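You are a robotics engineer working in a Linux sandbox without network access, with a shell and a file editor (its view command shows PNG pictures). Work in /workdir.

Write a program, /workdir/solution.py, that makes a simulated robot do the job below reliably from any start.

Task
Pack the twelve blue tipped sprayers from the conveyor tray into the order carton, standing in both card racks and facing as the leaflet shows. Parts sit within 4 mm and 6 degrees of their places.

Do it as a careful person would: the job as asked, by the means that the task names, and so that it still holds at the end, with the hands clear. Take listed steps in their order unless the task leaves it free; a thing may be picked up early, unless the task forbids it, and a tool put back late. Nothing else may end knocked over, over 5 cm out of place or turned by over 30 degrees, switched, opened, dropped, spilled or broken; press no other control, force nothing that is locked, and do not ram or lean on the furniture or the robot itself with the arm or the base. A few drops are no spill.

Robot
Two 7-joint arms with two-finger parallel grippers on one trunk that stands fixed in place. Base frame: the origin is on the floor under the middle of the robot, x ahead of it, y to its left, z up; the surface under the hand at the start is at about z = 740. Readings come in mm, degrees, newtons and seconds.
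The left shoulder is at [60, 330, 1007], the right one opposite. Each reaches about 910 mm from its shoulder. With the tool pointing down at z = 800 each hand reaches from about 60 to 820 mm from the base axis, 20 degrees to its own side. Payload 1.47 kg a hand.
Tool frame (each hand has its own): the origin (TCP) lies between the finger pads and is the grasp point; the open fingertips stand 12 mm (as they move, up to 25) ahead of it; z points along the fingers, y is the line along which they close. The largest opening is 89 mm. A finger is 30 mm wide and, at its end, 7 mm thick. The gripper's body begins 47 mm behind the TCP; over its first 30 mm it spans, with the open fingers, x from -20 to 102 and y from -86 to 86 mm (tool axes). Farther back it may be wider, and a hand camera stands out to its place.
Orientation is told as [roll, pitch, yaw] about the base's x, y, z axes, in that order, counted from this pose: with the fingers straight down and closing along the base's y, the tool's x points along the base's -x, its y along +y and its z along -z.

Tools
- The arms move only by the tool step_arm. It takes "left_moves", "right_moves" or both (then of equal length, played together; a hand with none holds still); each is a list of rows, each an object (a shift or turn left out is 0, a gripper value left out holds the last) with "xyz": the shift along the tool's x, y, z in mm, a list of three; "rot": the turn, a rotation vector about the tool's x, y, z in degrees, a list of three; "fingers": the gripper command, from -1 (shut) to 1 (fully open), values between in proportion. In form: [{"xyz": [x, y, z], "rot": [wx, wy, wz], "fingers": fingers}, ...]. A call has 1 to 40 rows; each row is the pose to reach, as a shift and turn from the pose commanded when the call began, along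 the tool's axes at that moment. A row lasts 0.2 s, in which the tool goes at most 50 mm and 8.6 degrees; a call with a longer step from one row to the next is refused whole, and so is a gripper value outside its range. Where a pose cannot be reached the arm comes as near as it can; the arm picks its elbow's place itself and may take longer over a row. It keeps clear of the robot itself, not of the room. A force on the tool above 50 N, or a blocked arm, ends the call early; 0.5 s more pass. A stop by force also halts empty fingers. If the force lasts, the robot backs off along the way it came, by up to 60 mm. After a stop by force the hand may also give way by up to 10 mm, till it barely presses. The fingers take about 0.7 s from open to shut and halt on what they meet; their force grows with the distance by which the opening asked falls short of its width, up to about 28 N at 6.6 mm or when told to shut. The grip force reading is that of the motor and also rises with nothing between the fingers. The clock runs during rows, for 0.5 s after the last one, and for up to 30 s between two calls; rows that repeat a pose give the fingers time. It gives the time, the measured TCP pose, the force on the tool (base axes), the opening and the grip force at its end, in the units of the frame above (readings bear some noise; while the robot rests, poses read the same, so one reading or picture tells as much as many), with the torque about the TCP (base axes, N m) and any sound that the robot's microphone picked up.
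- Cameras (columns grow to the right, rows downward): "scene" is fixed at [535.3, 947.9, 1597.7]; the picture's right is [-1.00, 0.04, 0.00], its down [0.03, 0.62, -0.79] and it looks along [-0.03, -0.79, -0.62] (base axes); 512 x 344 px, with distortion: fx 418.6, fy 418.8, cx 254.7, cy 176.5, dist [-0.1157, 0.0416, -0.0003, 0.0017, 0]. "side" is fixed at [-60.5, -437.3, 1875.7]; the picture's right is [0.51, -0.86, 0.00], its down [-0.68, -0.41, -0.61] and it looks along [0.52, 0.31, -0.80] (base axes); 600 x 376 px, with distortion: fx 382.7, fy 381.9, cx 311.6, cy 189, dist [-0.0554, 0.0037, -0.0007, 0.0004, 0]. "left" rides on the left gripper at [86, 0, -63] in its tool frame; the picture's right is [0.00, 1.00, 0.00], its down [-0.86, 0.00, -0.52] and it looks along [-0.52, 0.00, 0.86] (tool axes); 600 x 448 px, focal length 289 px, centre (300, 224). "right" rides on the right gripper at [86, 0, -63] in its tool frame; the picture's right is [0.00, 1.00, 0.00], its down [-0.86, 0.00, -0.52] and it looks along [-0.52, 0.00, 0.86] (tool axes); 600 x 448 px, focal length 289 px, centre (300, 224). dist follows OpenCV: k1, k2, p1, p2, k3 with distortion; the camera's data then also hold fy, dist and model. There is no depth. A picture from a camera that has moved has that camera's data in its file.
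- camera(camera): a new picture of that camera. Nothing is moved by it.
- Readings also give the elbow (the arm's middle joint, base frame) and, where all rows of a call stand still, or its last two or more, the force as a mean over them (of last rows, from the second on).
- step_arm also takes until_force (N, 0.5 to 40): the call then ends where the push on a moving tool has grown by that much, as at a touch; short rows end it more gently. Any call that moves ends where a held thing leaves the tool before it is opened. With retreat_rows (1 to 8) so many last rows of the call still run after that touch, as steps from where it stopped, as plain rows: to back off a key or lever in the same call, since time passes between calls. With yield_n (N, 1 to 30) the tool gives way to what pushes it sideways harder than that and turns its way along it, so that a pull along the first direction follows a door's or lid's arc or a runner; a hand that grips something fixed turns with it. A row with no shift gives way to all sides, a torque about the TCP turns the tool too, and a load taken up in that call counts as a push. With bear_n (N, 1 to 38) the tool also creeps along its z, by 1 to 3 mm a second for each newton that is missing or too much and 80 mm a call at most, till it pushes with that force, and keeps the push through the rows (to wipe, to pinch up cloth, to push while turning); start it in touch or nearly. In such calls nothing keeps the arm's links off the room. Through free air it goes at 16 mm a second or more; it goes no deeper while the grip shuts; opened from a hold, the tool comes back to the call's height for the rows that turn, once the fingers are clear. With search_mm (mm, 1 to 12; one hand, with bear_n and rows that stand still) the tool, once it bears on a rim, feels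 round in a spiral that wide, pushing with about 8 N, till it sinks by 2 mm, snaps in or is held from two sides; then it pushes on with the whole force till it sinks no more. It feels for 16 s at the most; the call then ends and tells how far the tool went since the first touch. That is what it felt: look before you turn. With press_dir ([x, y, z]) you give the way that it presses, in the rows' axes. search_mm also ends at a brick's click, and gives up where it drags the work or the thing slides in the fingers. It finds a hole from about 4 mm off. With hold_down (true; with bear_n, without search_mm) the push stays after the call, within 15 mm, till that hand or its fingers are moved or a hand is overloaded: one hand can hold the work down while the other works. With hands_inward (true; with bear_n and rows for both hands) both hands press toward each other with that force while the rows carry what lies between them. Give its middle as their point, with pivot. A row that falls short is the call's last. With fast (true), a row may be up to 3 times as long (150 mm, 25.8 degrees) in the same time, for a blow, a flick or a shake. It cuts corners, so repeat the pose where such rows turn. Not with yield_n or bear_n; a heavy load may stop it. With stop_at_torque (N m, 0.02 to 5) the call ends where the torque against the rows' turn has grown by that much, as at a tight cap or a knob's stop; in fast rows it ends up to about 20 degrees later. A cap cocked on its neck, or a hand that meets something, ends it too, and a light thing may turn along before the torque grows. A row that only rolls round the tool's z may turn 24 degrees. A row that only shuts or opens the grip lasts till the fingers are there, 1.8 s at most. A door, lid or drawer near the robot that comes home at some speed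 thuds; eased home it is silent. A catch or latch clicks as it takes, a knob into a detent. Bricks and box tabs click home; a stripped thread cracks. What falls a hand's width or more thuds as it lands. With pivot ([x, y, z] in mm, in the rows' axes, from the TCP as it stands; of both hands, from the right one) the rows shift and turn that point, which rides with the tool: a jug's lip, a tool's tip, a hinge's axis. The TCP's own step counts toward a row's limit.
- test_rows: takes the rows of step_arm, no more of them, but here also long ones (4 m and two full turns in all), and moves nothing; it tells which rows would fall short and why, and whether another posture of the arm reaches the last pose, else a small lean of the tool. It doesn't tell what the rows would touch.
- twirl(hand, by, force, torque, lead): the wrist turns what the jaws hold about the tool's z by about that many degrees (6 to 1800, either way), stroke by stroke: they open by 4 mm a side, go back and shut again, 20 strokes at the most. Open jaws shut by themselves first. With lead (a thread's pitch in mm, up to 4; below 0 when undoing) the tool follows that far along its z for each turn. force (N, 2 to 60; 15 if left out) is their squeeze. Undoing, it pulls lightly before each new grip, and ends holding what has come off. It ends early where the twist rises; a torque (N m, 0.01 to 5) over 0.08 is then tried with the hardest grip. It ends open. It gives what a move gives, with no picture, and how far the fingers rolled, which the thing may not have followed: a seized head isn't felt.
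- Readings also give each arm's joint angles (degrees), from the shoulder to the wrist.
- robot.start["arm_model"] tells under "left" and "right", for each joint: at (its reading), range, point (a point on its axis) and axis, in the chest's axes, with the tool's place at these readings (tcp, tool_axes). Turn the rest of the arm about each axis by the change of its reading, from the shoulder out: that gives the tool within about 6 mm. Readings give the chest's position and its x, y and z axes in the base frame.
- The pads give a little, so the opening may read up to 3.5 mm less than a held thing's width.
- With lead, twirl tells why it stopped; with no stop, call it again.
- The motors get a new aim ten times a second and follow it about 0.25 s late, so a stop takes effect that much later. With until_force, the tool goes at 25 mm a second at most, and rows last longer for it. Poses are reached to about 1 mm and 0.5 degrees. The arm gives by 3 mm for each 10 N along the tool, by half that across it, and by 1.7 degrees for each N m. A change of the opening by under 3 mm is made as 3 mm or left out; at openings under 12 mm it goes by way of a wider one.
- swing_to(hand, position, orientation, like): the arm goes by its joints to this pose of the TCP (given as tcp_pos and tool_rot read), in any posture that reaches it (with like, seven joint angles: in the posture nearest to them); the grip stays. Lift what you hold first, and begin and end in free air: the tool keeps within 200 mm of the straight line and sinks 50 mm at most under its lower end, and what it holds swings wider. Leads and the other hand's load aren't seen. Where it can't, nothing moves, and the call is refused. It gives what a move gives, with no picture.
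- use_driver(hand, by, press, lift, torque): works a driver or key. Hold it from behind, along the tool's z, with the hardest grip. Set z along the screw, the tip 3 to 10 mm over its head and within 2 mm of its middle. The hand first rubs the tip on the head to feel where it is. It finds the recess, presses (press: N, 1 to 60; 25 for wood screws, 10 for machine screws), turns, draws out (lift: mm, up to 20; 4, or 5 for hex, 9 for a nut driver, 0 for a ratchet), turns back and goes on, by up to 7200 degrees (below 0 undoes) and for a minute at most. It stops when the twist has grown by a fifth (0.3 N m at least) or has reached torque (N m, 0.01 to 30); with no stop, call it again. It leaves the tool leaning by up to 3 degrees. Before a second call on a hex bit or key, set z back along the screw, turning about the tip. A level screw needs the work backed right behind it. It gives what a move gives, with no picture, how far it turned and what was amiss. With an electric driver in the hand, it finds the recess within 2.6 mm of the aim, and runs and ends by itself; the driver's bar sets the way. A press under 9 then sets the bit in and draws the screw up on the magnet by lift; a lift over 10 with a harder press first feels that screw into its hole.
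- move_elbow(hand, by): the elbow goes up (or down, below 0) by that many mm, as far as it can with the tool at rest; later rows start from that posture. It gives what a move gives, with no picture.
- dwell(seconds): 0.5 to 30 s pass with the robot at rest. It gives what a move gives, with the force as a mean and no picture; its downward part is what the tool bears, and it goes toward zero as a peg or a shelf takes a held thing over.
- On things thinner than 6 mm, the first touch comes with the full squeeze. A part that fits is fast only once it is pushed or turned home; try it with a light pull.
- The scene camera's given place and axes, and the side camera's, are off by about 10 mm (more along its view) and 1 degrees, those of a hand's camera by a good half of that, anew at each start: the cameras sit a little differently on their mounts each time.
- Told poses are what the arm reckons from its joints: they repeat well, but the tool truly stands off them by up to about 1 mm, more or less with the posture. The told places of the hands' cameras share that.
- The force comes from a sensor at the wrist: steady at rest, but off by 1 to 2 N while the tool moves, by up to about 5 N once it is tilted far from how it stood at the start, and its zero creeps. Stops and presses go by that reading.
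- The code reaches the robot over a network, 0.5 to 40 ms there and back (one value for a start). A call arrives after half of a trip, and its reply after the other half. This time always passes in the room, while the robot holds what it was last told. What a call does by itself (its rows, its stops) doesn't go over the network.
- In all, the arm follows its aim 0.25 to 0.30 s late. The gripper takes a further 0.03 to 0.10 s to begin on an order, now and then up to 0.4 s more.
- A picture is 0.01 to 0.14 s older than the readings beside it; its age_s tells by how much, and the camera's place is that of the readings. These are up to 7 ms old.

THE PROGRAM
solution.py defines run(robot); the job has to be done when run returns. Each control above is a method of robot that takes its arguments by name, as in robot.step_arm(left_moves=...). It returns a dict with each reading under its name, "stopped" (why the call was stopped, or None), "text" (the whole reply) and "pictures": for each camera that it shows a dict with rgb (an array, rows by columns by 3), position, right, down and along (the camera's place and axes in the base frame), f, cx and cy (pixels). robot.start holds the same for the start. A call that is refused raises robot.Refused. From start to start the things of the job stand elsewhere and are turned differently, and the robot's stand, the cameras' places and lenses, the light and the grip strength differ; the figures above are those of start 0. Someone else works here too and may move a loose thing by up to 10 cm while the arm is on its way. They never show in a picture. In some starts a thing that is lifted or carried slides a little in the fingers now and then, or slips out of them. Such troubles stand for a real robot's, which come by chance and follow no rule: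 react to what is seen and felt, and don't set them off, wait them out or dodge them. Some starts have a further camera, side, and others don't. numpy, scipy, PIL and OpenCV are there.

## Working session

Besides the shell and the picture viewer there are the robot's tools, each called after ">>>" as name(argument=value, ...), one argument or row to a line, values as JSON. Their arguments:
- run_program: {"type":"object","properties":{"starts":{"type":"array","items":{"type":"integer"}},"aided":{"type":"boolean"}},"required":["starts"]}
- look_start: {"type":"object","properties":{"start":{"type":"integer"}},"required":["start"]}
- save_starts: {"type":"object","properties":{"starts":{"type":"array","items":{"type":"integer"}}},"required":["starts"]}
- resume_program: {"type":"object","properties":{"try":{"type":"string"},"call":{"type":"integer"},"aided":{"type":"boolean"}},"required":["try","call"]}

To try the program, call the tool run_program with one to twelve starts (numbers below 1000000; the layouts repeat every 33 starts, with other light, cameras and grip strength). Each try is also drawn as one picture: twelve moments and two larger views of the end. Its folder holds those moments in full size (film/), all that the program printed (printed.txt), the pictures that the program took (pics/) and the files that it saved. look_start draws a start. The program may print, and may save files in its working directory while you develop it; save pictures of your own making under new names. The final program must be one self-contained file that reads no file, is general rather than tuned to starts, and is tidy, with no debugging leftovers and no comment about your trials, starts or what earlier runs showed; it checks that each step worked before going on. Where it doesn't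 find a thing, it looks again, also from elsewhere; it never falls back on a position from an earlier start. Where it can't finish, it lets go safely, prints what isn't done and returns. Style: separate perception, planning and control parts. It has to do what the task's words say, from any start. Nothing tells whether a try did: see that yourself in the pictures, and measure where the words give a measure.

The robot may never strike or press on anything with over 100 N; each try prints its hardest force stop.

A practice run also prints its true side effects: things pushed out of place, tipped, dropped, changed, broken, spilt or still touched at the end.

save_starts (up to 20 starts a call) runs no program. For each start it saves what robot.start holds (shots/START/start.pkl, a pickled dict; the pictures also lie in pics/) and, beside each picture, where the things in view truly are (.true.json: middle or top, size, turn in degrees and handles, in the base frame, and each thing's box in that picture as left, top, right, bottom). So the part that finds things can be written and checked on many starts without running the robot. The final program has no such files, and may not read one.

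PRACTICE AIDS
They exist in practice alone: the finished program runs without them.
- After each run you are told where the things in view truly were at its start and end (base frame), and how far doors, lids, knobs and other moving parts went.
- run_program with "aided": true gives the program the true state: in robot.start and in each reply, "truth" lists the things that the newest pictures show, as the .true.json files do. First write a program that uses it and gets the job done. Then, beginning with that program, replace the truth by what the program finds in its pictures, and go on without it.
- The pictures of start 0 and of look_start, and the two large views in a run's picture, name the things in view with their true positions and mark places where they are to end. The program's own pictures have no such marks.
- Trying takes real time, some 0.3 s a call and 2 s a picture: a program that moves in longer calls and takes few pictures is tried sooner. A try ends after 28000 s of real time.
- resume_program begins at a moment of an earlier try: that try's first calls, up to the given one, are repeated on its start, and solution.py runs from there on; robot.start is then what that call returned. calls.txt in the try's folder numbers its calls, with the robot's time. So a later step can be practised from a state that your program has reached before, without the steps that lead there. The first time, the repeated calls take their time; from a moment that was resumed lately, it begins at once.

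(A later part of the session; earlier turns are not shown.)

```bash
cd /workdir && ls && wc -l src/*.py dev/*.py
```

```text
build.py
core.py
dev
mont.py
pics
runs
shots
solution.py
src
start0
tools_sum.py
   138 src/a_head.py
   370 src/b_vision.py
   141 src/c_sprayer.py
   183 src/d_plan.py
    99 src/e_arm.py
   322 src/f_job.py
    16 dev/align.py
    45 dev/ba.py
    47 dev/ba2.py
    55 dev/base.py
    18 dev/crop.py
    18 dev/data.py
    15 dev/draw.py
    26 dev/geo.py
    43 dev/hand_ba.py
    22 dev/holes.py
   111 dev/hook.py
    20 dev/kin.py
    59 dev/model_ba.py
    80 dev/oracle_run.py
    20 dev/reach.py
    19 dev/rect.py
    11 dev/short.py
   112 dev/stat_run.py
     9 dev/stats.py
     9 dev/t_carton.py
    28 dev/t_hand.py
    16 dev/t_hand2.py
    14 dev/t_held.py
    13 dev/t_mount.py
     7 dev/t_show.py
  2086 total
```

```bash
cd /workdir && cat src/a_head.py src/b_vision.py
```

```text
"""Packs twelve blue tipped sprayers into the order carton, as the leaflet shows.

The two card racks go into the carton side by side; six sprayers then stand in the far half with
their tips to the robot's left, and six in the near half with their tips to its right.

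Lengths are in mm and angles in degrees. A pose is a 4 x 4 matrix in the robot's base frame.
"""
import itertools

import cv2
import numpy as np
from scipy import ndimage
from scipy.spatial.transform import Rotation

# ======================================================================================
# Shapes of the things and of the robot
# ======================================================================================

TABLE_Z = 740.0
TRAY_DECK_Z = 850.0

# Carton: origin in the middle of its floor, x along its length.
CARTON_FLOOR_Z = 746.0
CARTON_HALF = (160.2, 97.4)
CARTON_WALL_HEIGHT = (136.5, 141.0)          # end walls, side walls

# Rack: origin in the middle of its deck, x along its length. A card tab stands across the middle.
RACK_HEIGHT = 74.0
RACK_HALF = (158.0, 47.0)
RACK_SLOT_Y = 48.5
TAB_HEIGHT = 64.0
HOLES = np.array([[-131, 8, 0], [-82.5, 8, 0], [-34, 8, 0],
                  [34, -8, 0], [82.5, -8, 0], [131, -8, 0]], float)
RECESS_RADIUS = 16.3
RECESS_DEPTH = 4.0

# Sprayer: origin in the middle of the collar's foot, x toward the tip.
# Head and nozzle are given by their cross sections: x, half width, bottom, top.
HEAD = np.array([[-30.5, 10.6, 28.5, 57.6], [-22.0, 13.2, 23.4, 62.2], [2.6, 13.4, 23.0, 61.0],
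                 [3.6, 13.9, 23.0, 60.95], [16.8, 11.45, 33.0, 58.1]])
NOZZLE = np.array([[16.8, 8.45, 36.4, 53.2], [43.5, 8.8, 36.2, 53.5], [45.8, 6.5, 37.5, 51.3]])
# Lines across its top that show from close by: kind of edge, x, z, half length.
SPRAYER_LINES = (("light", 43.5, 53.5, 7), ("seam", 29.8, 53.3, 7.5), ("light", 16.8, 58.1, 9),
                 ("colour", 3.35, 61.0, 11))
COLLAR_RADIUS = 15.0
TUBE_LENGTH = 62.0

# Robot.
SHOULDER = {"left": np.array([60.0, 330.0, 1007.0]), "right": np.array([60.0, -330.0, 1007.0])}
FULL_OPENING = 89.0
CAMERA_IN_TOOL = np.array([[0.0, -0.856, -0.517, 86.0], [1.0, 0.0, 0.0, 0.0],
                           [0.0, -0.517, 0.856, -63.5], [0.0, 0.0, 0.0, 1.0]])


# ======================================================================================
# Geometry
# ======================================================================================

def shift(x=0.0, y=0.0, z=0.0):
    pose = np.eye(4)
    pose[:3, 3] = x, y, z
    return pose


def twist(vector):
    """The pose given by a shift and a rotation vector."""
    pose = shift(*vector[:3])
    pose[:3, :3] = cv2.Rodrigues(np.radians(np.asarray(vector[3:6], float)))[0]
    return pose


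def as_vector(pose):
    return np.append(pose[:3, 3], Rotation.from_matrix(pose[:3, :3]).as_rotvec(degrees=True))


def turn(axis, angle):
    return twist([0, 0, 0] + [angle * (axis == name) for name in "xyz"])


def upright(x, y, z, yaw=0.0):
    return shift(x, y, z) @ turn("z", yaw)


def inverse(pose):
    return np.linalg.inv(pose)


def carry(pose, points):
    """Points moved by a pose, or by each of a stack of poses."""
    points = np.asarray(points, float)
    moved = points @ np.swapaxes(pose[..., :3, :3], -1, -2)
    return moved + (pose[..., None, :3, 3] if points.ndim > 1 else pose[..., :3, 3])


def wrap(angle, period=360.0):
    return (angle + period / 2) % period - period / 2


def yaw_of(pose):
    return np.degrees(np.arctan2(pose[1, 0], pose[0, 0]))


def tilt_of(pose):
    return np.degrees(np.arccos(np.clip(pose[2, 2], -1, 1)))


def gap(a, b):
    """Distance and angle between two poses."""
    return np.linalg.norm(as_vector(inverse(a) @ b).reshape(2, 3), axis=1)


def between(a, b, share):
    """The pose that lies this share of the straight way from a to b."""
    return a @ twist(share * as_vector(inverse(a) @ b))


def flat_distance(a, b):
    return np.hypot(*(a[:2, 3] - b[:2, 3]))


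def unit(vectors):
    return vectors / np.maximum(np.linalg.norm(vectors, axis=-1, keepdims=True), 1e-9)


def span(reach, step):
    """Values from -reach to reach."""
    count = int(round(reach / step))
    return np.arange(-count, count + 1) * float(step)


def varied(pose, pivot, xs=(0,), ys=(0,), zs=(0,), rolls=(0,), pitches=(0,), yaws=(0,)):
    """A stack of poses: this one, shifted and turned about the pivot in all the given ways."""
    turns = np.array([shift(*pivot) @ twist([0, 0, 0, *angles]) @ inverse(shift(*pivot))
                      for angles in itertools.product(rolls, pitches, yaws)])
    shifts = np.array([shift(*step) for step in itertools.product(xs, ys, zs)])
    return (pose @ shifts[:, None] @ turns[None]).reshape(-1, 4, 4)


# ======================================================================================
# Perception: pictures and outlines
# ======================================================================================

def sample(image, pixels):
    """Values of an image between its pixels."""
    flat = (pixels.reshape(-1, 2) - 0.5).astype(np.float32)
    padded = np.pad(flat, ((0, -len(flat) % 1024 or 1024), (0, 0))).reshape(-1, 1024, 2)
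    values = cv2.remap(image, padded, None, cv2.INTER_LINEAR, borderMode=cv2.BORDER_REPLICATE)
    return values.reshape((-1,) + image.shape[2:])[:len(flat)].reshape(pixels.shape[:-1] + image.shape[2:])


def ramp(values, low, high):
    return np.clip((values - low) / (high - low), 0, 1)


def boxed(low, high):
    """A box as the planes (normal, offset) that bound it."""
    return np.vstack([np.c_[np.eye(3), high], np.c_[-np.eye(3), -np.asarray(low, float)]])


def hidden_by(solids, points, eye):
    """Which points lie behind one of these convex solids, seen from the eye."""
    solids = np.asarray(solids)
    outside = np.einsum("spk,nk->nsp", solids[..., :3], points) - solids[..., 3]
    closing = np.einsum("spk,nk->nsp", solids[..., :3], unit(eye - points))
    crossing = -outside / np.where(np.abs(closing) < 1e-9, 1e-9, closing)
    enter = np.where(closing <= -1e-9, crossing, 0.0).max(axis=2)
    leave = np.where(closing > -1e-9, crossing, np.inf).min(axis=2)
    far = np.linalg.norm(eye - points, axis=1)[:, None]
    return (np.minimum(leave, far) - np.maximum(enter, 0.0) > 0.5).any(axis=1)


def told_pose(picture):
    """Where the robot reckons that the camera was."""
    pose = shift(*picture["position"])
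    axes = np.column_stack([picture["right"], picture["down"], picture["along"]])
    pose[:3, :3] = Rotation.from_matrix(axes).as_matrix()
    return pose


class View:
    """One picture of a hand camera. `mount` is the camera's true place against its told one."""

    def __init__(self, picture, camera_in_tool, mount, opening):
        self.told = told_pose(picture)
        self.tool = self.told @ inverse(camera_in_tool)
        self.mount = mount
        self.opening = opening
        self.focal = picture["f"]
        self.centre = np.array([picture["cx"], picture["cy"]], float)
        rgb = cv2.GaussianBlur(np.asarray(picture["rgb"], np.float32), (0, 0), 0.6)
        self.size = np.array(rgb.shape[1::-1])
        red, green, blue = cv2.split(rgb)
        light = np.log(rgb.mean(axis=2) + 15)
        self.layers = {"colour": rgb / 255, "light": light, "seam": light, "blue": (blue - (red + green) / 2) / 255}
        self.blue = (ramp((blue - np.maximum(red, green)) / (blue + 12), 0.22, 0.34)
                     * ramp((red - green) / (blue + 12), -0.16, -0.08))
        self.white = (ramp(rgb.min(axis=2), 60, 130) * (1 - self.blue)
                      * ramp((blue - np.maximum(red, green)) / (blue + 12), -0.2, -0.08))

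    @property
    def camera(self):
        return self.told @ self.mount

    def pixels(self, points):
        """Where points that are given in the camera's frame show."""
        return points[..., :2] / np.maximum(points[..., 2:], 1.0) * self.focal + self.centre

    def project(self, points):
        return self.pixels(carry(inverse(self.camera), points))

    def inside(self, pixels, margin=3):
        return ((pixels > margin) & (pixels < self.size - margin)).all(axis=-1)

    def behind_fingers(self, points):
        half = self.opening / 2 + 1.5
        solids = []
        for side in (1, -1):
            for x, outer, z in ((16, 14, (-26, 19)), (15, 36, (-60, -13))):
                low, high = sorted((side * half, side * (half + outer)))
                solids.append(boxed([-x, low, z[0]], [x, high, z[1]]))
        to_tool = inverse(self.tool)
        return hidden_by(solids, carry(to_tool, points), (to_tool @ self.camera)[:3, 3])

    def shows(self, points):
        return self.inside(self.project(points)) & ~self.behind_fingers(points)

    def from_above(self, image, xs, ys, z):
        """An image as it would look from straight above, if all lay at the height z."""
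        grid = np.stack(np.broadcast_arrays(xs[:, None], ys[None, :], z), axis=-1)
        pixels = self.project(grid.reshape(-1, 3)).reshape(len(xs), len(ys), 2)
        return sample(image, pixels), self.inside(pixels)


class Outline:
    """Points on the edges of a thing, in its own frame, as one view may show them.

    `sides` point to the side of each edge where the layer is higher. The layer "colour" takes any
    change of colour as an edge, and "seam" a thin dark line.
    """
    WEAKEST = {"light": 0.06, "blue": 0.05, "colour": 0.05, "seam": 0.03}

    def __init__(self, view, layer, points, tangents, sides):
        self.view, self.layer = view, layer
        self.points, self.tangents, self.sides = points, tangents, sides
        self.normals = self.marks = self.found = None

    def keep(self, chosen):
        return Outline(self.view, self.layer, self.points[chosen], self.tangents[chosen], self.sides[chosen])

    def in_picture(self, to_camera):
        """Pixels of the points, and the edges' normals there."""
        pixels, ahead, beside = (self.view.pixels(carry(to_camera, self.points + step))
                                 for step in (0.0, self.tangents, self.sides))
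        normals = unit(ahead - pixels)[..., ::-1] * [1, -1]
        flip = np.where((normals * (beside - pixels)).sum(axis=-1) < 0, -1, 1)
        return pixels, normals * flip[..., None]

    def strength(self, before, middle, after):
        if self.layer == "seam":
            return (before + after) / 2 - middle
        return np.linalg.norm(after - before, axis=-1) / np.sqrt(2) if self.layer == "colour" else after - before

    def contrast(self, to_cameras, width):
        """For each of many poses, how well each point lies on an edge, from -1 to 1."""
        pixels, normals = self.in_picture(to_cameras)
        image = self.view.layers[self.layer]
        edge = self.strength(*(sample(image, pixels + k * width * normals) for k in (-1, 0, 1)))
        return np.clip(edge / (4 * self.WEAKEST[self.layer]), -1, 1) * self.view.inside(pixels)

    def search(self, to_camera, reach):
        """Marks the strongest edge within `reach` pixels of each point."""
        pixels, self.normals = self.in_picture(to_camera)
        steps = span(reach + 1.5, 0.5)
        line = pixels[:, None] + steps[:, None] * self.normals[:, None]
        along = self.normals[:, None, ::-1] * [1, -1]
        profile = sum(sample(self.view.layers[self.layer], line + k * along) for k in (-1, 0, 1)) / 3
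        edge = self.strength(profile[:, :-4], profile[:, 2:-2], profile[:, 4:])
        steps = steps[2:-2]
        peak = (edge[:, 1:-1] >= edge[:, :-2]) & (edge[:, 1:-1] > edge[:, 2:])
        worth = peak * edge[:, 1:-1] / (1 + (steps[1:-1] / reach) ** 2)
        rows, best = np.arange(len(edge)), worth.argmax(axis=1) + 1
        before, top, after = (edge[rows, best + k] for k in (-1, 0, 1))
        fine = np.clip((before - after) / np.minimum(before - 2 * top + after, -1e-9) / 2, -1, 1)
        self.marks = pixels + (steps[best] + fine / 2)[:, None] * self.normals
        self.found = peak[rows, best - 1] & (top > self.WEAKEST[self.layer]) & self.view.inside(self.marks)

    def misses(self, to_camera):
        """Distances in pixels between the points and their marks."""
        return ((self.view.pixels(carry(to_camera, self.points)) - self.marks) * self.normals).sum(axis=1)


def solve_marks(outlines, to_cameras, values, spread, scale, rounds=3):
    """Robust least squares: the values for which to_cameras(values) lays the outlines on their marks.

    `spread` is how far each value is expected to lie from zero. Also gives the share of points that fit.
    """
    def misses(trial):
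        return np.concatenate([outline.misses(pose) for outline, pose in zip(outlines, to_cameras(trial))])

    found = np.concatenate([outline.found for outline in outlines])
    prior = np.diag(1 / np.square(spread))
    for _ in range(rounds):
        now = misses(values)
        slope = np.column_stack([(misses(values + 0.01 * step) - now) / 0.01 for step in np.eye(len(values))])
        weighted = slope.T * found / (1 + (now / scale) ** 2) * 4
        values = values - np.linalg.solve(weighted @ slope + prior, weighted @ now + prior @ values)
    return values, np.mean(found & (np.abs(misses(values)) < 0.8))


def fit_pose(outlines, guess, spread, reaches, pivot=(0, 0, 0)):
    """Lays the outlines of one thing on the pictures' edges. Gives its pose and the share that fits.

    `spread` is the guess's uncertainty along and about the thing's own axes through the pivot.
    """
    outlines = [outline for outline in outlines if len(outline.points)]
    if sum(len(outline.points) for outline in outlines) < 12:
        return guess, 0.0
    before, after = guess @ shift(*pivot), inverse(shift(*pivot))
    cameras = [inverse(outline.view.camera) @ before for outline in outlines]

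    def to_cameras(trial):
        step = twist(trial) @ after
        return [camera @ step for camera in cameras]

    values, share = np.zeros(6), 0.0
    for reach in reaches:
        for outline, pose in zip(outlines, to_cameras(values)):
            outline.search(pose, reach)
        values, share = solve_marks(outlines, to_cameras, values, np.maximum(spread, 1e-3), max(0.35, reach / 4))
    return before @ twist(values) @ after, share


def peaks(score, least, apart):
    """Indices of the local maxima of a map, best first."""
    rows, columns = np.nonzero((score >= least) & (score == ndimage.maximum_filter(score, apart)))
    order = np.argsort(-score[rows, columns])
    return rows[order], columns[order]


def line_points(start, end, step, margin=1.0):
    """Evenly spaced points on a line, and its direction at each."""
    start, end = np.asarray(start, float), np.asarray(end, float)
    length = np.linalg.norm(end - start)
    count = max(1, int(round((length - 2 * margin) / step)))
    places = margin + (np.arange(count) + 0.5) / count * (length - 2 * margin)
    direction = (end - start) / length
    return start + places[:, None] * direction, np.tile(direction, (count, 1))


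# ======================================================================================
# Perception: racks, carton and the cameras' mounts
# ======================================================================================

ON_A_LEVEL = (5, 5, 0, 0, 0, 3)


def hole_outline(view, rack, holes=range(6)):
    """The rims of a rack's recesses, as far as the view shows them."""
    angles = np.radians(np.arange(0, 360, 10))
    out = np.column_stack([np.cos(angles), np.sin(angles), 0 * angles])
    sides = np.tile(out, (len(holes), 1))
    points = np.repeat(HOLES[list(holes)], len(out), axis=0) + RECESS_RADIUS * sides
    outline = Outline(view, "light", points, np.cross([0, 0, 1], sides), sides)
    tab = boxed([-3, -RACK_HALF[1], 0], [3, RACK_HALF[1], TAB_HEIGHT + 2])
    eye = (inverse(rack) @ view.camera)[:3, 3]
    return outline.keep(view.shows(carry(rack, points)) & ~hidden_by([tab], points, eye))


def holes_matched(outline, rack):
    """The holes of which most of the rim lies on its marks."""
    fits = outline.found & (np.abs(outline.misses(inverse(outline.view.camera) @ rack)) < 0.8)
    owners = np.abs(outline.points[fits, :1] - HOLES[:, 0]).argmin(axis=1)
    return np.flatnonzero(np.bincount(owners, minlength=len(HOLES)) >= 20)


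def find_holes(view, deck_z):
    """Middles of the dark round recesses that the view shows at this height."""
    xs, ys = np.arange(250, 1000, 2.0), np.arange(-900, 500, 2.0)
    light, seen = view.from_above(view.layers["light"], xs, ys, deck_z)
    radius = np.hypot(*np.meshgrid(span(24, 2), span(24, 2)))
    means, variance = [], 0.002
    for low, high in ((9, 14), (19, 23)):
        ring = ((radius >= low) & (radius <= high)).astype(np.float32)
        ring /= ring.sum()
        means.append(cv2.filter2D(light, -1, ring))
        variance = variance + cv2.filter2D(light * light, -1, ring) - means[-1] ** 2
    score = (means[1] - means[0]) / np.sqrt(np.maximum(variance, 0.002))
    rows, columns = peaks(score * ndimage.minimum_filter(seen, 15), 0.9, 15)
    return np.column_stack([xs[rows], ys[columns]])[:40]


def match_holes(holes, deck_z):
    """The rack pose that explains most of the holes, and which holes these are."""
    best, pose, used = 0.0, None, []
    for i, j in itertools.permutations(range(len(holes)), 2):
        seen = holes[j] - holes[i]
        for a, b in ((0, 5), (0, 4), (1, 4), (0, 3)):
            model = (HOLES[b] - HOLES[a])[:2]
            if abs(np.hypot(*seen) / np.hypot(*model) - 1) > 0.06:
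                continue
            yaw = np.degrees(np.arctan2(seen[1], seen[0]) - np.arctan2(model[1], model[0]))
            trial = upright(*(holes[i] + holes[j]) / 2, deck_z, yaw) @ shift(*-(HOLES[a] + HOLES[b]) / 2)
            distances = np.linalg.norm(carry(trial, HOLES)[:, None, :2] - holes, axis=2)
            near = distances.min(axis=1) < 8
            worth = near.sum() - distances.min(axis=1)[near].mean() / 10
            if near.sum() >= 4 and worth > best:
                best, pose, used = worth, trial, distances.argmin(axis=1)[near]
    return pose, used


def find_racks(view, deck_z, spread=ON_A_LEVEL):
    """Poses and outlines of the empty racks whose decks lie at this height."""
    holes, racks = find_holes(view, deck_z), []
    while True:
        guess, used = match_holes(holes, deck_z)
        if guess is None:
            return racks
        holes = np.delete(holes, used, axis=0)
        guess = upright(*guess[:3, 3], wrap(yaw_of(guess), 180))
        outline = hole_outline(view, guess)
        pose, share = fit_pose([outline], guess, spread, (5, 4, 2.5, 1.5, 1.5))
        if share > 0.5 and len(holes_matched(outline, pose)) >= 4:
            racks.append((pose, outline))


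def refit_rack(view, rack, holes):
    """A lying rack's pose, measured anew on some empty holes, or None. The first must be seen."""
    for holes in (holes, holes[:1]):
        outline = hole_outline(view, rack, holes)
        if len(outline.points) >= 20:
            poses = varied(rack, (0, 0, 0), xs=span(8, 1), ys=span(6, 1))
            guess = poses[outline.contrast(inverse(view.camera) @ poses, 1.5).mean(axis=1).argmax()]
            pose, share = fit_pose([outline], guess, (3, 3, 0, 0, 0, 0.2), (2, 1.5, 1.5), HOLES[holes[0]])
            if share > 0.5 and holes[0] in holes_matched(outline, pose):
                return pose
    return None


def fit_held_rack(view, expected):
    """The pose of the rack whose tab is between the fingers, or None."""
    pinch = (0, 0, TAB_HEIGHT - 8)
    poses = varied(expected, pinch, xs=span(2, 2), ys=span(16, 2), zs=np.arange(-15, 7, 3), rolls=span(8, 4))
    contrast = hole_outline(view, expected).keep(slice(None, None, 2)).contrast(inverse(view.camera) @ poses, 3)
    for guess in poses[np.argsort(-contrast.sum(axis=1))[:3]]:
        outline = hole_outline(view, guess)
        pose, share = fit_pose([outline], guess, (1, 5, 5, 4, 1, 1), (6, 4, 3, 2, 2), pinch)
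        if share > 0.4:
            return pose
    return None


def find_mount(views, deck_z):
    """A hand camera's true place against its told one, from racks seen from several sides."""
    racks, outlines, owners = [], [], []
    for view in views:
        for pose, outline in find_racks(view, deck_z, (8, 8, 8, 1, 1, 3)):
            known = [k for k, rack in enumerate(racks)
                     if flat_distance(rack, pose) < 45 and abs(wrap(yaw_of(rack) - yaw_of(pose))) < 5]
            if not known:
                racks.append(upright(*pose[:2, 3], deck_z, yaw_of(pose)))
            owners.append(known[0] if known else len(racks) - 1)
            outlines.append(outline)
    if not owners or np.bincount(owners).max() < 4:
        return None

    def to_cameras(values):
        poses = [rack @ upright(x, y, 0, yaw) for rack, (x, y, yaw) in zip(racks, values[6:].reshape(-1, 3))]
        back = inverse(twist(values[:6]))
        return [back @ inverse(outline.view.told) @ poses[k] for outline, k in zip(outlines, owners)]

    spread = np.array([5, 5, 5, 0.6, 0.6, 0.6] + [20, 20, 3] * len(racks))
    values, share = np.zeros(len(spread)), 0.0
    for scale in (10, 3, 1, 0.6):
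        values, share = solve_marks(outlines, to_cameras, values, spread, scale)
    return twist(values[:6]) if share > 0.55 else None


def carton_outline(view):
    """The upper edges of the carton's inner walls, which are darker than the rim."""
    parts = []
    for axis, side in itertools.product((0, 1), (1, -1)):
        out, reach = side * np.eye(3)[axis], np.eye(3)[1 - axis] * CARTON_HALF[1 - axis]
        middle = out * CARTON_HALF[axis] + [0, 0, CARTON_WALL_HEIGHT[axis]]
        points, tangents = line_points(middle - reach, middle + reach, CARTON_HALF[1 - axis] / 16, 10)
        parts.append((points, tangents, np.tile(out, (len(points), 1))))
    return Outline(view, "light", *map(np.vstack, zip(*parts)))


def spot_carton(view, xs, ys, width):
    """The place among xs and ys where the carton's outline fits best, and how well."""
    outline = carton_outline(view)
    outline = outline.keep(slice(None, None, 3))
    back = inverse(view.camera)
    scores = np.array([outline.contrast(np.array([back @ shift(x, y, CARTON_FLOOR_Z) for y in ys]), width).mean(axis=1)
                       for x in xs])
    row, column = np.unravel_index(scores.argmax(), scores.shape)
    return shift(xs[row], ys[column], CARTON_FLOOR_Z), scores.max()


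def fit_carton(view, near):
    """The empty carton's pose from a view from right above it, or None."""
    guess, _ = spot_carton(view, near[0, 3] + span(24, 1), near[1, 3] + span(24, 1), 1.5)
    outline = carton_outline(view)
    pose, share = fit_pose([outline.keep(view.shows(carry(guess, outline.points)))], guess,
                           (3, 3, 0, 0, 0, 1), (2.5, 2, 1.5, 1.5))
    return pose if share > 0.6 else None
```

```bash
cd /workdir && cat src/c_sprayer.py src/d_plan.py
```

```text
# ======================================================================================
# Perception: sprayers
# ======================================================================================

class Loft:
    """A body made of rectangular cross sections along x: its convex pieces and its edges."""

    def __init__(self, sections):
        rings = [np.array([[x, w, top], [x, w, low], [x, -w, low], [x, -w, top]]) for x, w, low, top in sections]
        caps = np.array([[-1.0, 0, 0], [1.0, 0, 0]])
        faces = [unit(np.cross(b - a, np.roll(a, -1, axis=0) - a)) for a, b in zip(rings, rings[1:])]
        self.solids = [np.vstack([np.c_[normals, (normals * a).sum(axis=1)], np.c_[caps, [-a[0, 0], b[0, 0]]]])
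                       for normals, a, b in zip(faces, rings, rings[1:])]
        edges = [(a[k], b[k], normals[k - 1], normals[k])
                 for normals, a, b in zip(faces, rings, rings[1:]) for k in range(4)]
        around = [np.tile(caps[0], (4, 1))] + faces + [np.tile(caps[1], (4, 1))]
        edges += [(ring[k], ring[(k + 1) % 4], around[i][k], around[i + 1][k])
                  for i, ring in enumerate(rings) for k in range(4)]
        parts = []
        for start, end, first, second in edges:
            points, tangents = line_points(start, end, 1.5, 0.8)
            parts.append((points, tangents, np.tile(first, (len(points), 1)), np.tile(second, (len(points), 1))))
        self.points, self.tangents, self.first, self.second = map(np.vstack, zip(*parts))
        self.top = np.array([[x, share * np.interp(x, sections[:, 0], sections[:, 1]),
                              np.interp(x, sections[:, 0], sections[:, 3])]
                             for x in np.linspace(sections[0, 0] + 4, sections[-1, 0] - 3, 8)
                             for share in (-0.75, 0, 0.75)])

    def outline(self, view, layer, eye, up):
        """The contour as seen from the eye or, given the way up, the rim of the faces that the light falls on."""
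        sight = unit(eye - self.points)
        facing = [(normals * sight).sum(axis=1) > 0 for normals in (self.first, self.second)]
        if up is not None:
            facing = [faces & (normals @ up > 0.6) for faces, normals in zip(facing, (self.first, self.second))]
        inward = -unit(self.first + self.second)
        return Outline(view, layer, self.points, self.tangents, inward).keep(facing[0] != facing[1])


HEAD_LOFT, NOZZLE_LOFT = Loft(HEAD), Loft(NOZZLE)
HEAD_MIDDLE = (0.0, 0.0, 53.0)
GOOD_FIT = 0.55


def cross_line(view, layer, x, z, half_length, side):
    points, tangents = line_points([x, -half_length, z], [x, half_length, z], half_length / 6)
    return Outline(view, layer, points, tangents, np.tile([side, 0.0, 0.0], (len(points), 1)))


def sprayer_outlines(view, pose):
    """The contour of a sprayer's nozzle, the rim of its head's upper face, and the lines across them."""
    eye = (inverse(pose) @ view.camera)[:3, 3]
    front = HEAD[-1, 0]
    nozzle = NOZZLE_LOFT.outline(view, "blue", eye, None)
    head = HEAD_LOFT.outline(view, "colour", eye, pose[2, :3])
    blue_ends = (front + 0.35, NOZZLE[0, 3]) if eye[0] > front else (front, HEAD[-1, 3])
    outlines = [nozzle.keep(nozzle.points[:, 0] > front + 1), head.keep(head.points[:, 0] < front - 0.1),
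                cross_line(view, "blue", *blue_ends, NOZZLE[0, 1] - 1, 1)]
    if np.linalg.norm(eye - HEAD_MIDDLE) < 140:
        outlines += [cross_line(view, *line, -1) for line in SPRAYER_LINES]
    solids = HEAD_LOFT.solids + NOZZLE_LOFT.solids
    return [outline.keep(view.shows(carry(pose, outline.points))
                         & ~hidden_by(solids, outline.points + [0, 0, 0.2], eye)) for outline in outlines]


def sprayer_colours(view, poses):
    """For each of many poses, how blue the nozzle's top and how white the head's top is, from 0 to 1."""
    to_cameras = inverse(view.camera) @ poses
    shares = []
    for image, loft in ((view.blue, NOZZLE_LOFT), (view.white, HEAD_LOFT)):
        pixels = view.pixels(carry(to_cameras, loft.top))
        shares.append((sample(image, pixels) * view.inside(pixels)).mean(axis=-1))
    return shares


def rank_sprayers(view, poses, width):
    """Poses that are turned much alike, sorted by how well colours and edges fit."""
    to_cameras = inverse(view.camera) @ poses
    score = sum(sprayer_colours(view, poses))
    for outline in sprayer_outlines(view, poses[len(poses) // 2]):
        if len(outline.points):
            contrast = outline.keep(slice(None, None, 2)).contrast(to_cameras, width)
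            score = score + contrast.mean(axis=1) * min(1.0, len(outline.points) / 40)
    return poses[np.argsort(-score)]


def refine_sprayer(view, guess, spread):
    """A sprayer's exact pose near the guess, and how well it fits, from 0 to 1."""
    pose, _ = fit_pose(sprayer_outlines(view, guess), guess, spread, (4, 3, 2), HEAD_MIDDLE)
    pose, share = fit_pose(sprayer_outlines(view, pose), pose, spread, (2, 1.5, 1.5), HEAD_MIDDLE)
    return pose, share * (min(sprayer_colours(view, pose)) > 0.5)


def fit_sprayer(view, poses, spread, width=2.0, tries=3):
    """The best fitting pose that the most promising of these poses lead to, and how well it fits."""
    fits = [refine_sprayer(view, pose, spread) for pose in rank_sprayers(view, poses, width)[:tries]]
    return max(fits, key=lambda fit: fit[1])


def fit_upright_sprayer(view, guess, reach=8):
    poses = varied(guess, HEAD_MIDDLE, xs=span(reach, 1), ys=span(reach, 1), yaws=span(9, 3))
    return fit_sprayer(view, poses, (3, 3, 0, 0, 0, 3))


def fit_held_sprayer(view, expected):
    """The pose of the sprayer between the fingers. It can only slide and turn in their plane."""
    poses = varied(expected, HEAD_MIDDLE, xs=span(8, 1), zs=np.arange(-18, 7, 2), pitches=span(12, 3))
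    return fit_sprayer(view, poses, (4, 1, 4, 0.1, 4, 0.5), tries=5)


def fit_sprayer_in_hole(view, seat):
    """The pose of a sprayer whose tube is in this hole: upright, or else leaning or turned."""
    pose, share = fit_upright_sprayer(view, seat, 6)
    if share > 0.7 and flat_distance(pose, seat) < 4:
        return pose, share
    rough = varied(seat, (0, 0, 0), rolls=span(28, 4), pitches=span(28, 4), yaws=span(40, 10))
    rough[:, 2, 3] += COLLAR_RADIUS * np.sqrt(1 - np.minimum(rough[:, 2, 2], 1) ** 2)
    rough = rough[sum(sprayer_colours(view, rough)).argmax()]
    poses = varied(rough, HEAD_MIDDLE, xs=span(7, 1), ys=span(5, 1), yaws=span(12, 4))
    return max((pose, share), fit_sprayer(view, poses, (3, 3, 3, 4, 4, 4), tries=5), key=lambda fit: fit[1])


def find_upright_sprayers(view, foot_z, xs, ys):
    """Poses of the blue tipped sprayers that stand at this height within the given ranges of x and y."""
    xs, ys = np.arange(*xs, 2.0), np.arange(*ys, 2.0)
    blue, seen = view.from_above(view.blue, xs, ys, foot_z + NOZZLE[1, 3])
    blue = cv2.GaussianBlur(blue * seen, (0, 0), 4)
    nozzle_middle = (NOZZLE[:2, 0].mean(), 0, 0)
    sprayers = []
    for row, column in zip(*peaks(blue, 0.4, 17)):
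        centred = shift(xs[row], ys[column], foot_z) @ inverse(shift(*nozzle_middle))
        rough = varied(centred, nozzle_middle, xs=span(12, 3), ys=span(12, 3), yaws=np.arange(0, 360, 10))
        colours = sum(sprayer_colours(view, rough))
        yaws = np.array([yaw_of(pose) for pose in rough])
        first = colours.argmax()
        second = np.where(np.abs(wrap(yaws - yaws[first])) > 40, colours, 0).argmax()
        pose, share = max((fit_upright_sprayer(view, rough[k]) for k in (first, second)), key=lambda fit: fit[1])
        if share > GOOD_FIT and all(flat_distance(pose, other) > 25 for other in sprayers):
            sprayers.append(pose)
    return sprayers


# ======================================================================================
# Planning
# ======================================================================================

class Trouble(Exception):
    """A step did not work."""


class Dropped(Trouble):
    """The held thing has left the fingers."""


REACH = 643.0
FINGERS_DOWN = np.diag([1.0, -1.0, -1.0, 1.0])


def hand_pose(heading, lean):
    """Fingers down, the camera toward the heading, and the wrist leaning away from the camera."""
    return turn("z", heading) @ turn("y", -lean) @ FINGERS_DOWN


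SPRAYER_GRIP = shift(-7, 0, 58) @ hand_pose(0, 25)
TAB_GRIP_HEIGHT = 50.0
CARRY_TIP_Z = 935.0
HOME = {"left": (shift(440, 450, 1100) @ hand_pose(-90, 25), [0, -5, -10, 105, 25, 75, -95]),
        "right": (shift(440, -470, 1100) @ hand_pose(90, 25), [0, -5, 10, 105, 25, 75, -95])}


def straight_path(corners, step):
    """Poses on straight lines through the corners, at most `step` mm, and as many degrees up to 8, apart."""
    path = corners[:1]
    for start, end in zip(corners, corners[1:]):
        count = int(max(1, *np.ceil(gap(start, end) / (step, min(step, 8.0)))))
        path += [between(start, end, k / count) for k in range(1, count + 1)]
    return path


def nearest_on_path(path, pose):
    points = []
    for start, end in zip(path, path[1:]):
        along = end[:3, 3] - start[:3, 3]
        share = (pose[:3, 3] - start[:3, 3]) @ along / max(along @ along, 1e-9)
        points.append(between(start, end, np.clip(share, 0, 1)))
    return min(points, key=lambda point: gap(point, pose).sum())


def stretch(hand, tool):
    """How far upper arm and forearm have to span for this pose of the tool."""
    axis = tool[:3, 2]
    wrist = tool[:3, 3] - 247 * axis - SHOULDER[hand]
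    along = wrist @ axis
    return np.hypot(np.sqrt(wrist @ wrist - along ** 2) - 76, along)


def wrist_turn(hand, tool):
    """The angle between the camera's side of the hand and the way from the shoulder; it must stay below 165."""
    outward = tool[:2, 3] - SHOULDER[hand][:2]
    return abs(wrap(yaw_of(tool) - np.degrees(np.arctan2(outward[1], outward[0]))))


def within_reach(hand, tool):
    """The pose, moved level toward the shoulder as far as the reach demands."""
    inward = unit(np.append(SHOULDER[hand][:2] - tool[:2, 3], 0))
    for distance in range(0, 400, 4):
        if stretch(hand, shift(*distance * inward) @ tool) < REACH - 6:
            return shift(*distance * inward) @ tool
    raise Trouble("a pose is out of reach")


def least_tilt(hand, tools):
    """The smallest tilt toward the robot at which all of tools(tilt) are within reach."""
    for tilt in np.arange(0, 40, 0.5):
        if all(stretch(hand, tool) <= REACH for tool in tools(tilt)):
            return tilt
    raise Trouble("a place is out of reach")


def tipped(pose, tilt, pivot):
    """The pose, tipped toward the robot about a point."""
    return shift(*pivot) @ turn("y", -tilt) @ inverse(shift(*pivot)) @ pose


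def viewpoint(hand, x, y, z, heading, lean=25):
    """The tool's pose that brings the camera to a place, or as near to it as the arm reaches."""
    turned = hand_pose(heading, lean)
    return within_reach(hand, shift(*np.array([x, y, z]) - carry(turned, CAMERA_IN_TOOL[:3, 3])) @ turned)


def survey_points(hand, x, y, z):
    """Views of one spot from several sides, as needed to find a camera's mount."""
    side = 1 if hand == "right" else -1
    views = ((0, 0, 0, 90, 25), (-50, -40, -30, 45, 32), (30, 0, -20, 0, 12), (-60, 30, 0, -35, 25),
             (-20, -70, -50, 20, 25), (0, 50, -40, 105, 10))
    return [viewpoint(hand, x + dx, y + side * dy, z + dz, side * heading, lean) for dx, dy, dz, heading, lean in views]


def plan_rack_grip(rack, slot):
    """How to hold a rack, as the tool's pose in its frame, and how far to tilt the hand to get at it."""
    best = None
    for heading, lean in itertools.product((90, -90), (0, 8, 16, 24)):
        grip = shift(0, 0, TAB_GRIP_HEIGHT) @ hand_pose(heading, lean)
        if wrist_turn("right", rack @ grip) > 150 or stretch("right", shift(0, 0, 15) @ slot @ grip) > REACH:
            continue
        try:
            tilt = least_tilt("right", lambda t: [shift(0, 0, up) @ rack_grip(rack, grip, t) for up in (0, 45)])
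        except Trouble:
            continue
        cost = tilt + lean / 20 + (heading < 0)
        if best is None or cost < best[0]:
            best = cost, grip, tilt
    if best is None:
        raise Trouble("a rack is out of reach")
    return best[1:]


def rack_grip(rack, grip, tilt):
    return tipped(rack @ grip, tilt, (rack @ grip)[:3, 3])


def between_fingers(held):
    """A sprayer's pose in the tool's frame, as it is when the shut fingers have centred and aligned its head."""
    slid = SPRAYER_GRIP @ held
    x, _, z = carry(slid, HEAD_MIDDLE)
    pitch = np.degrees(np.arctan2(-slid[2, 0], slid[0, 0]))
    return inverse(SPRAYER_GRIP) @ shift(x, 0, z) @ turn("y", pitch) @ inverse(shift(*HEAD_MIDDLE))


def in_hole(seat, tilt, lift=0.0):
    """A sprayer on its seat, tipped toward the robot about its collar's edge and drawn up along its tube."""
    return tipped(seat, tilt, seat[:3, 3] - [COLLAR_RADIUS, 0, 0]) @ shift(0, 0, lift)


def tool_in_hole(hand, seat, held, lift):
    """The tool's pose for a held sprayer that is drawn up from its seat, tipped no more than the reach demands."""
    def tool(tilt):
        return in_hole(seat, tilt, lift) @ inverse(held)

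    return tool(max(least_tilt(hand, lambda tilt: [tool(tilt)]), tilt_at_seat(hand, seat, inverse(held))))


def tool_aloft(hand, seat, held, tip_z):
    """The tool's pose for a held sprayer with its tube's tip at this height above the seat."""
    tip = np.append(seat[:2, 3], tip_z)

    def tool(tilt):
        return tipped(upright(*tip + [0, 0, TUBE_LENGTH], yaw_of(seat)), tilt, tip) @ inverse(held)

    return tool(least_tilt(hand, lambda tilt: [tool(tilt)]))


def around_head(sprayer, grip, tilt):
    """The tool's pose with the tilted, open fingers on either side of a standing sprayer's head."""
    return tipped(sprayer @ grip, tilt, carry(sprayer, HEAD_MIDDLE))


def tilt_at_seat(hand, sprayer, grip):
    return least_tilt(hand, lambda tilt: [around_head(sprayer, grip, tilt) @ shift(0, 0, -up) for up in (0, 25)])


def opening_around_head(tilt, play):
    return 2 * HEAD[:, 1].max() + 21 * np.sin(np.radians(tilt)) + 2 * play


def packing_order():
    """The places as (rack, hole, heading): the far half with the tips to the left, then the near half."""
    return ([(rack, hole, 90) for hole in (5, 4, 3) for rack in (0, 1)]
            + [(rack, hole, -90) for hole in (2, 1, 0) for rack in (1, 0)])


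# The left hand takes every sprayer from the tray. Those for the far half it hands on by way of this place.
RELAY = (0, 1, 0)


def seat_of(rack, hole, heading):
    return rack @ upright(*HOLES[hole] - [0, 0, RECESS_DEPTH], heading)


def ring(radius, count):
    """Level shifts all around a place."""
    angles = np.radians(np.arange(count) * 360 / count)
    return [shift(radius * np.cos(angle), radius * np.sin(angle), 0) for angle in angles]
```

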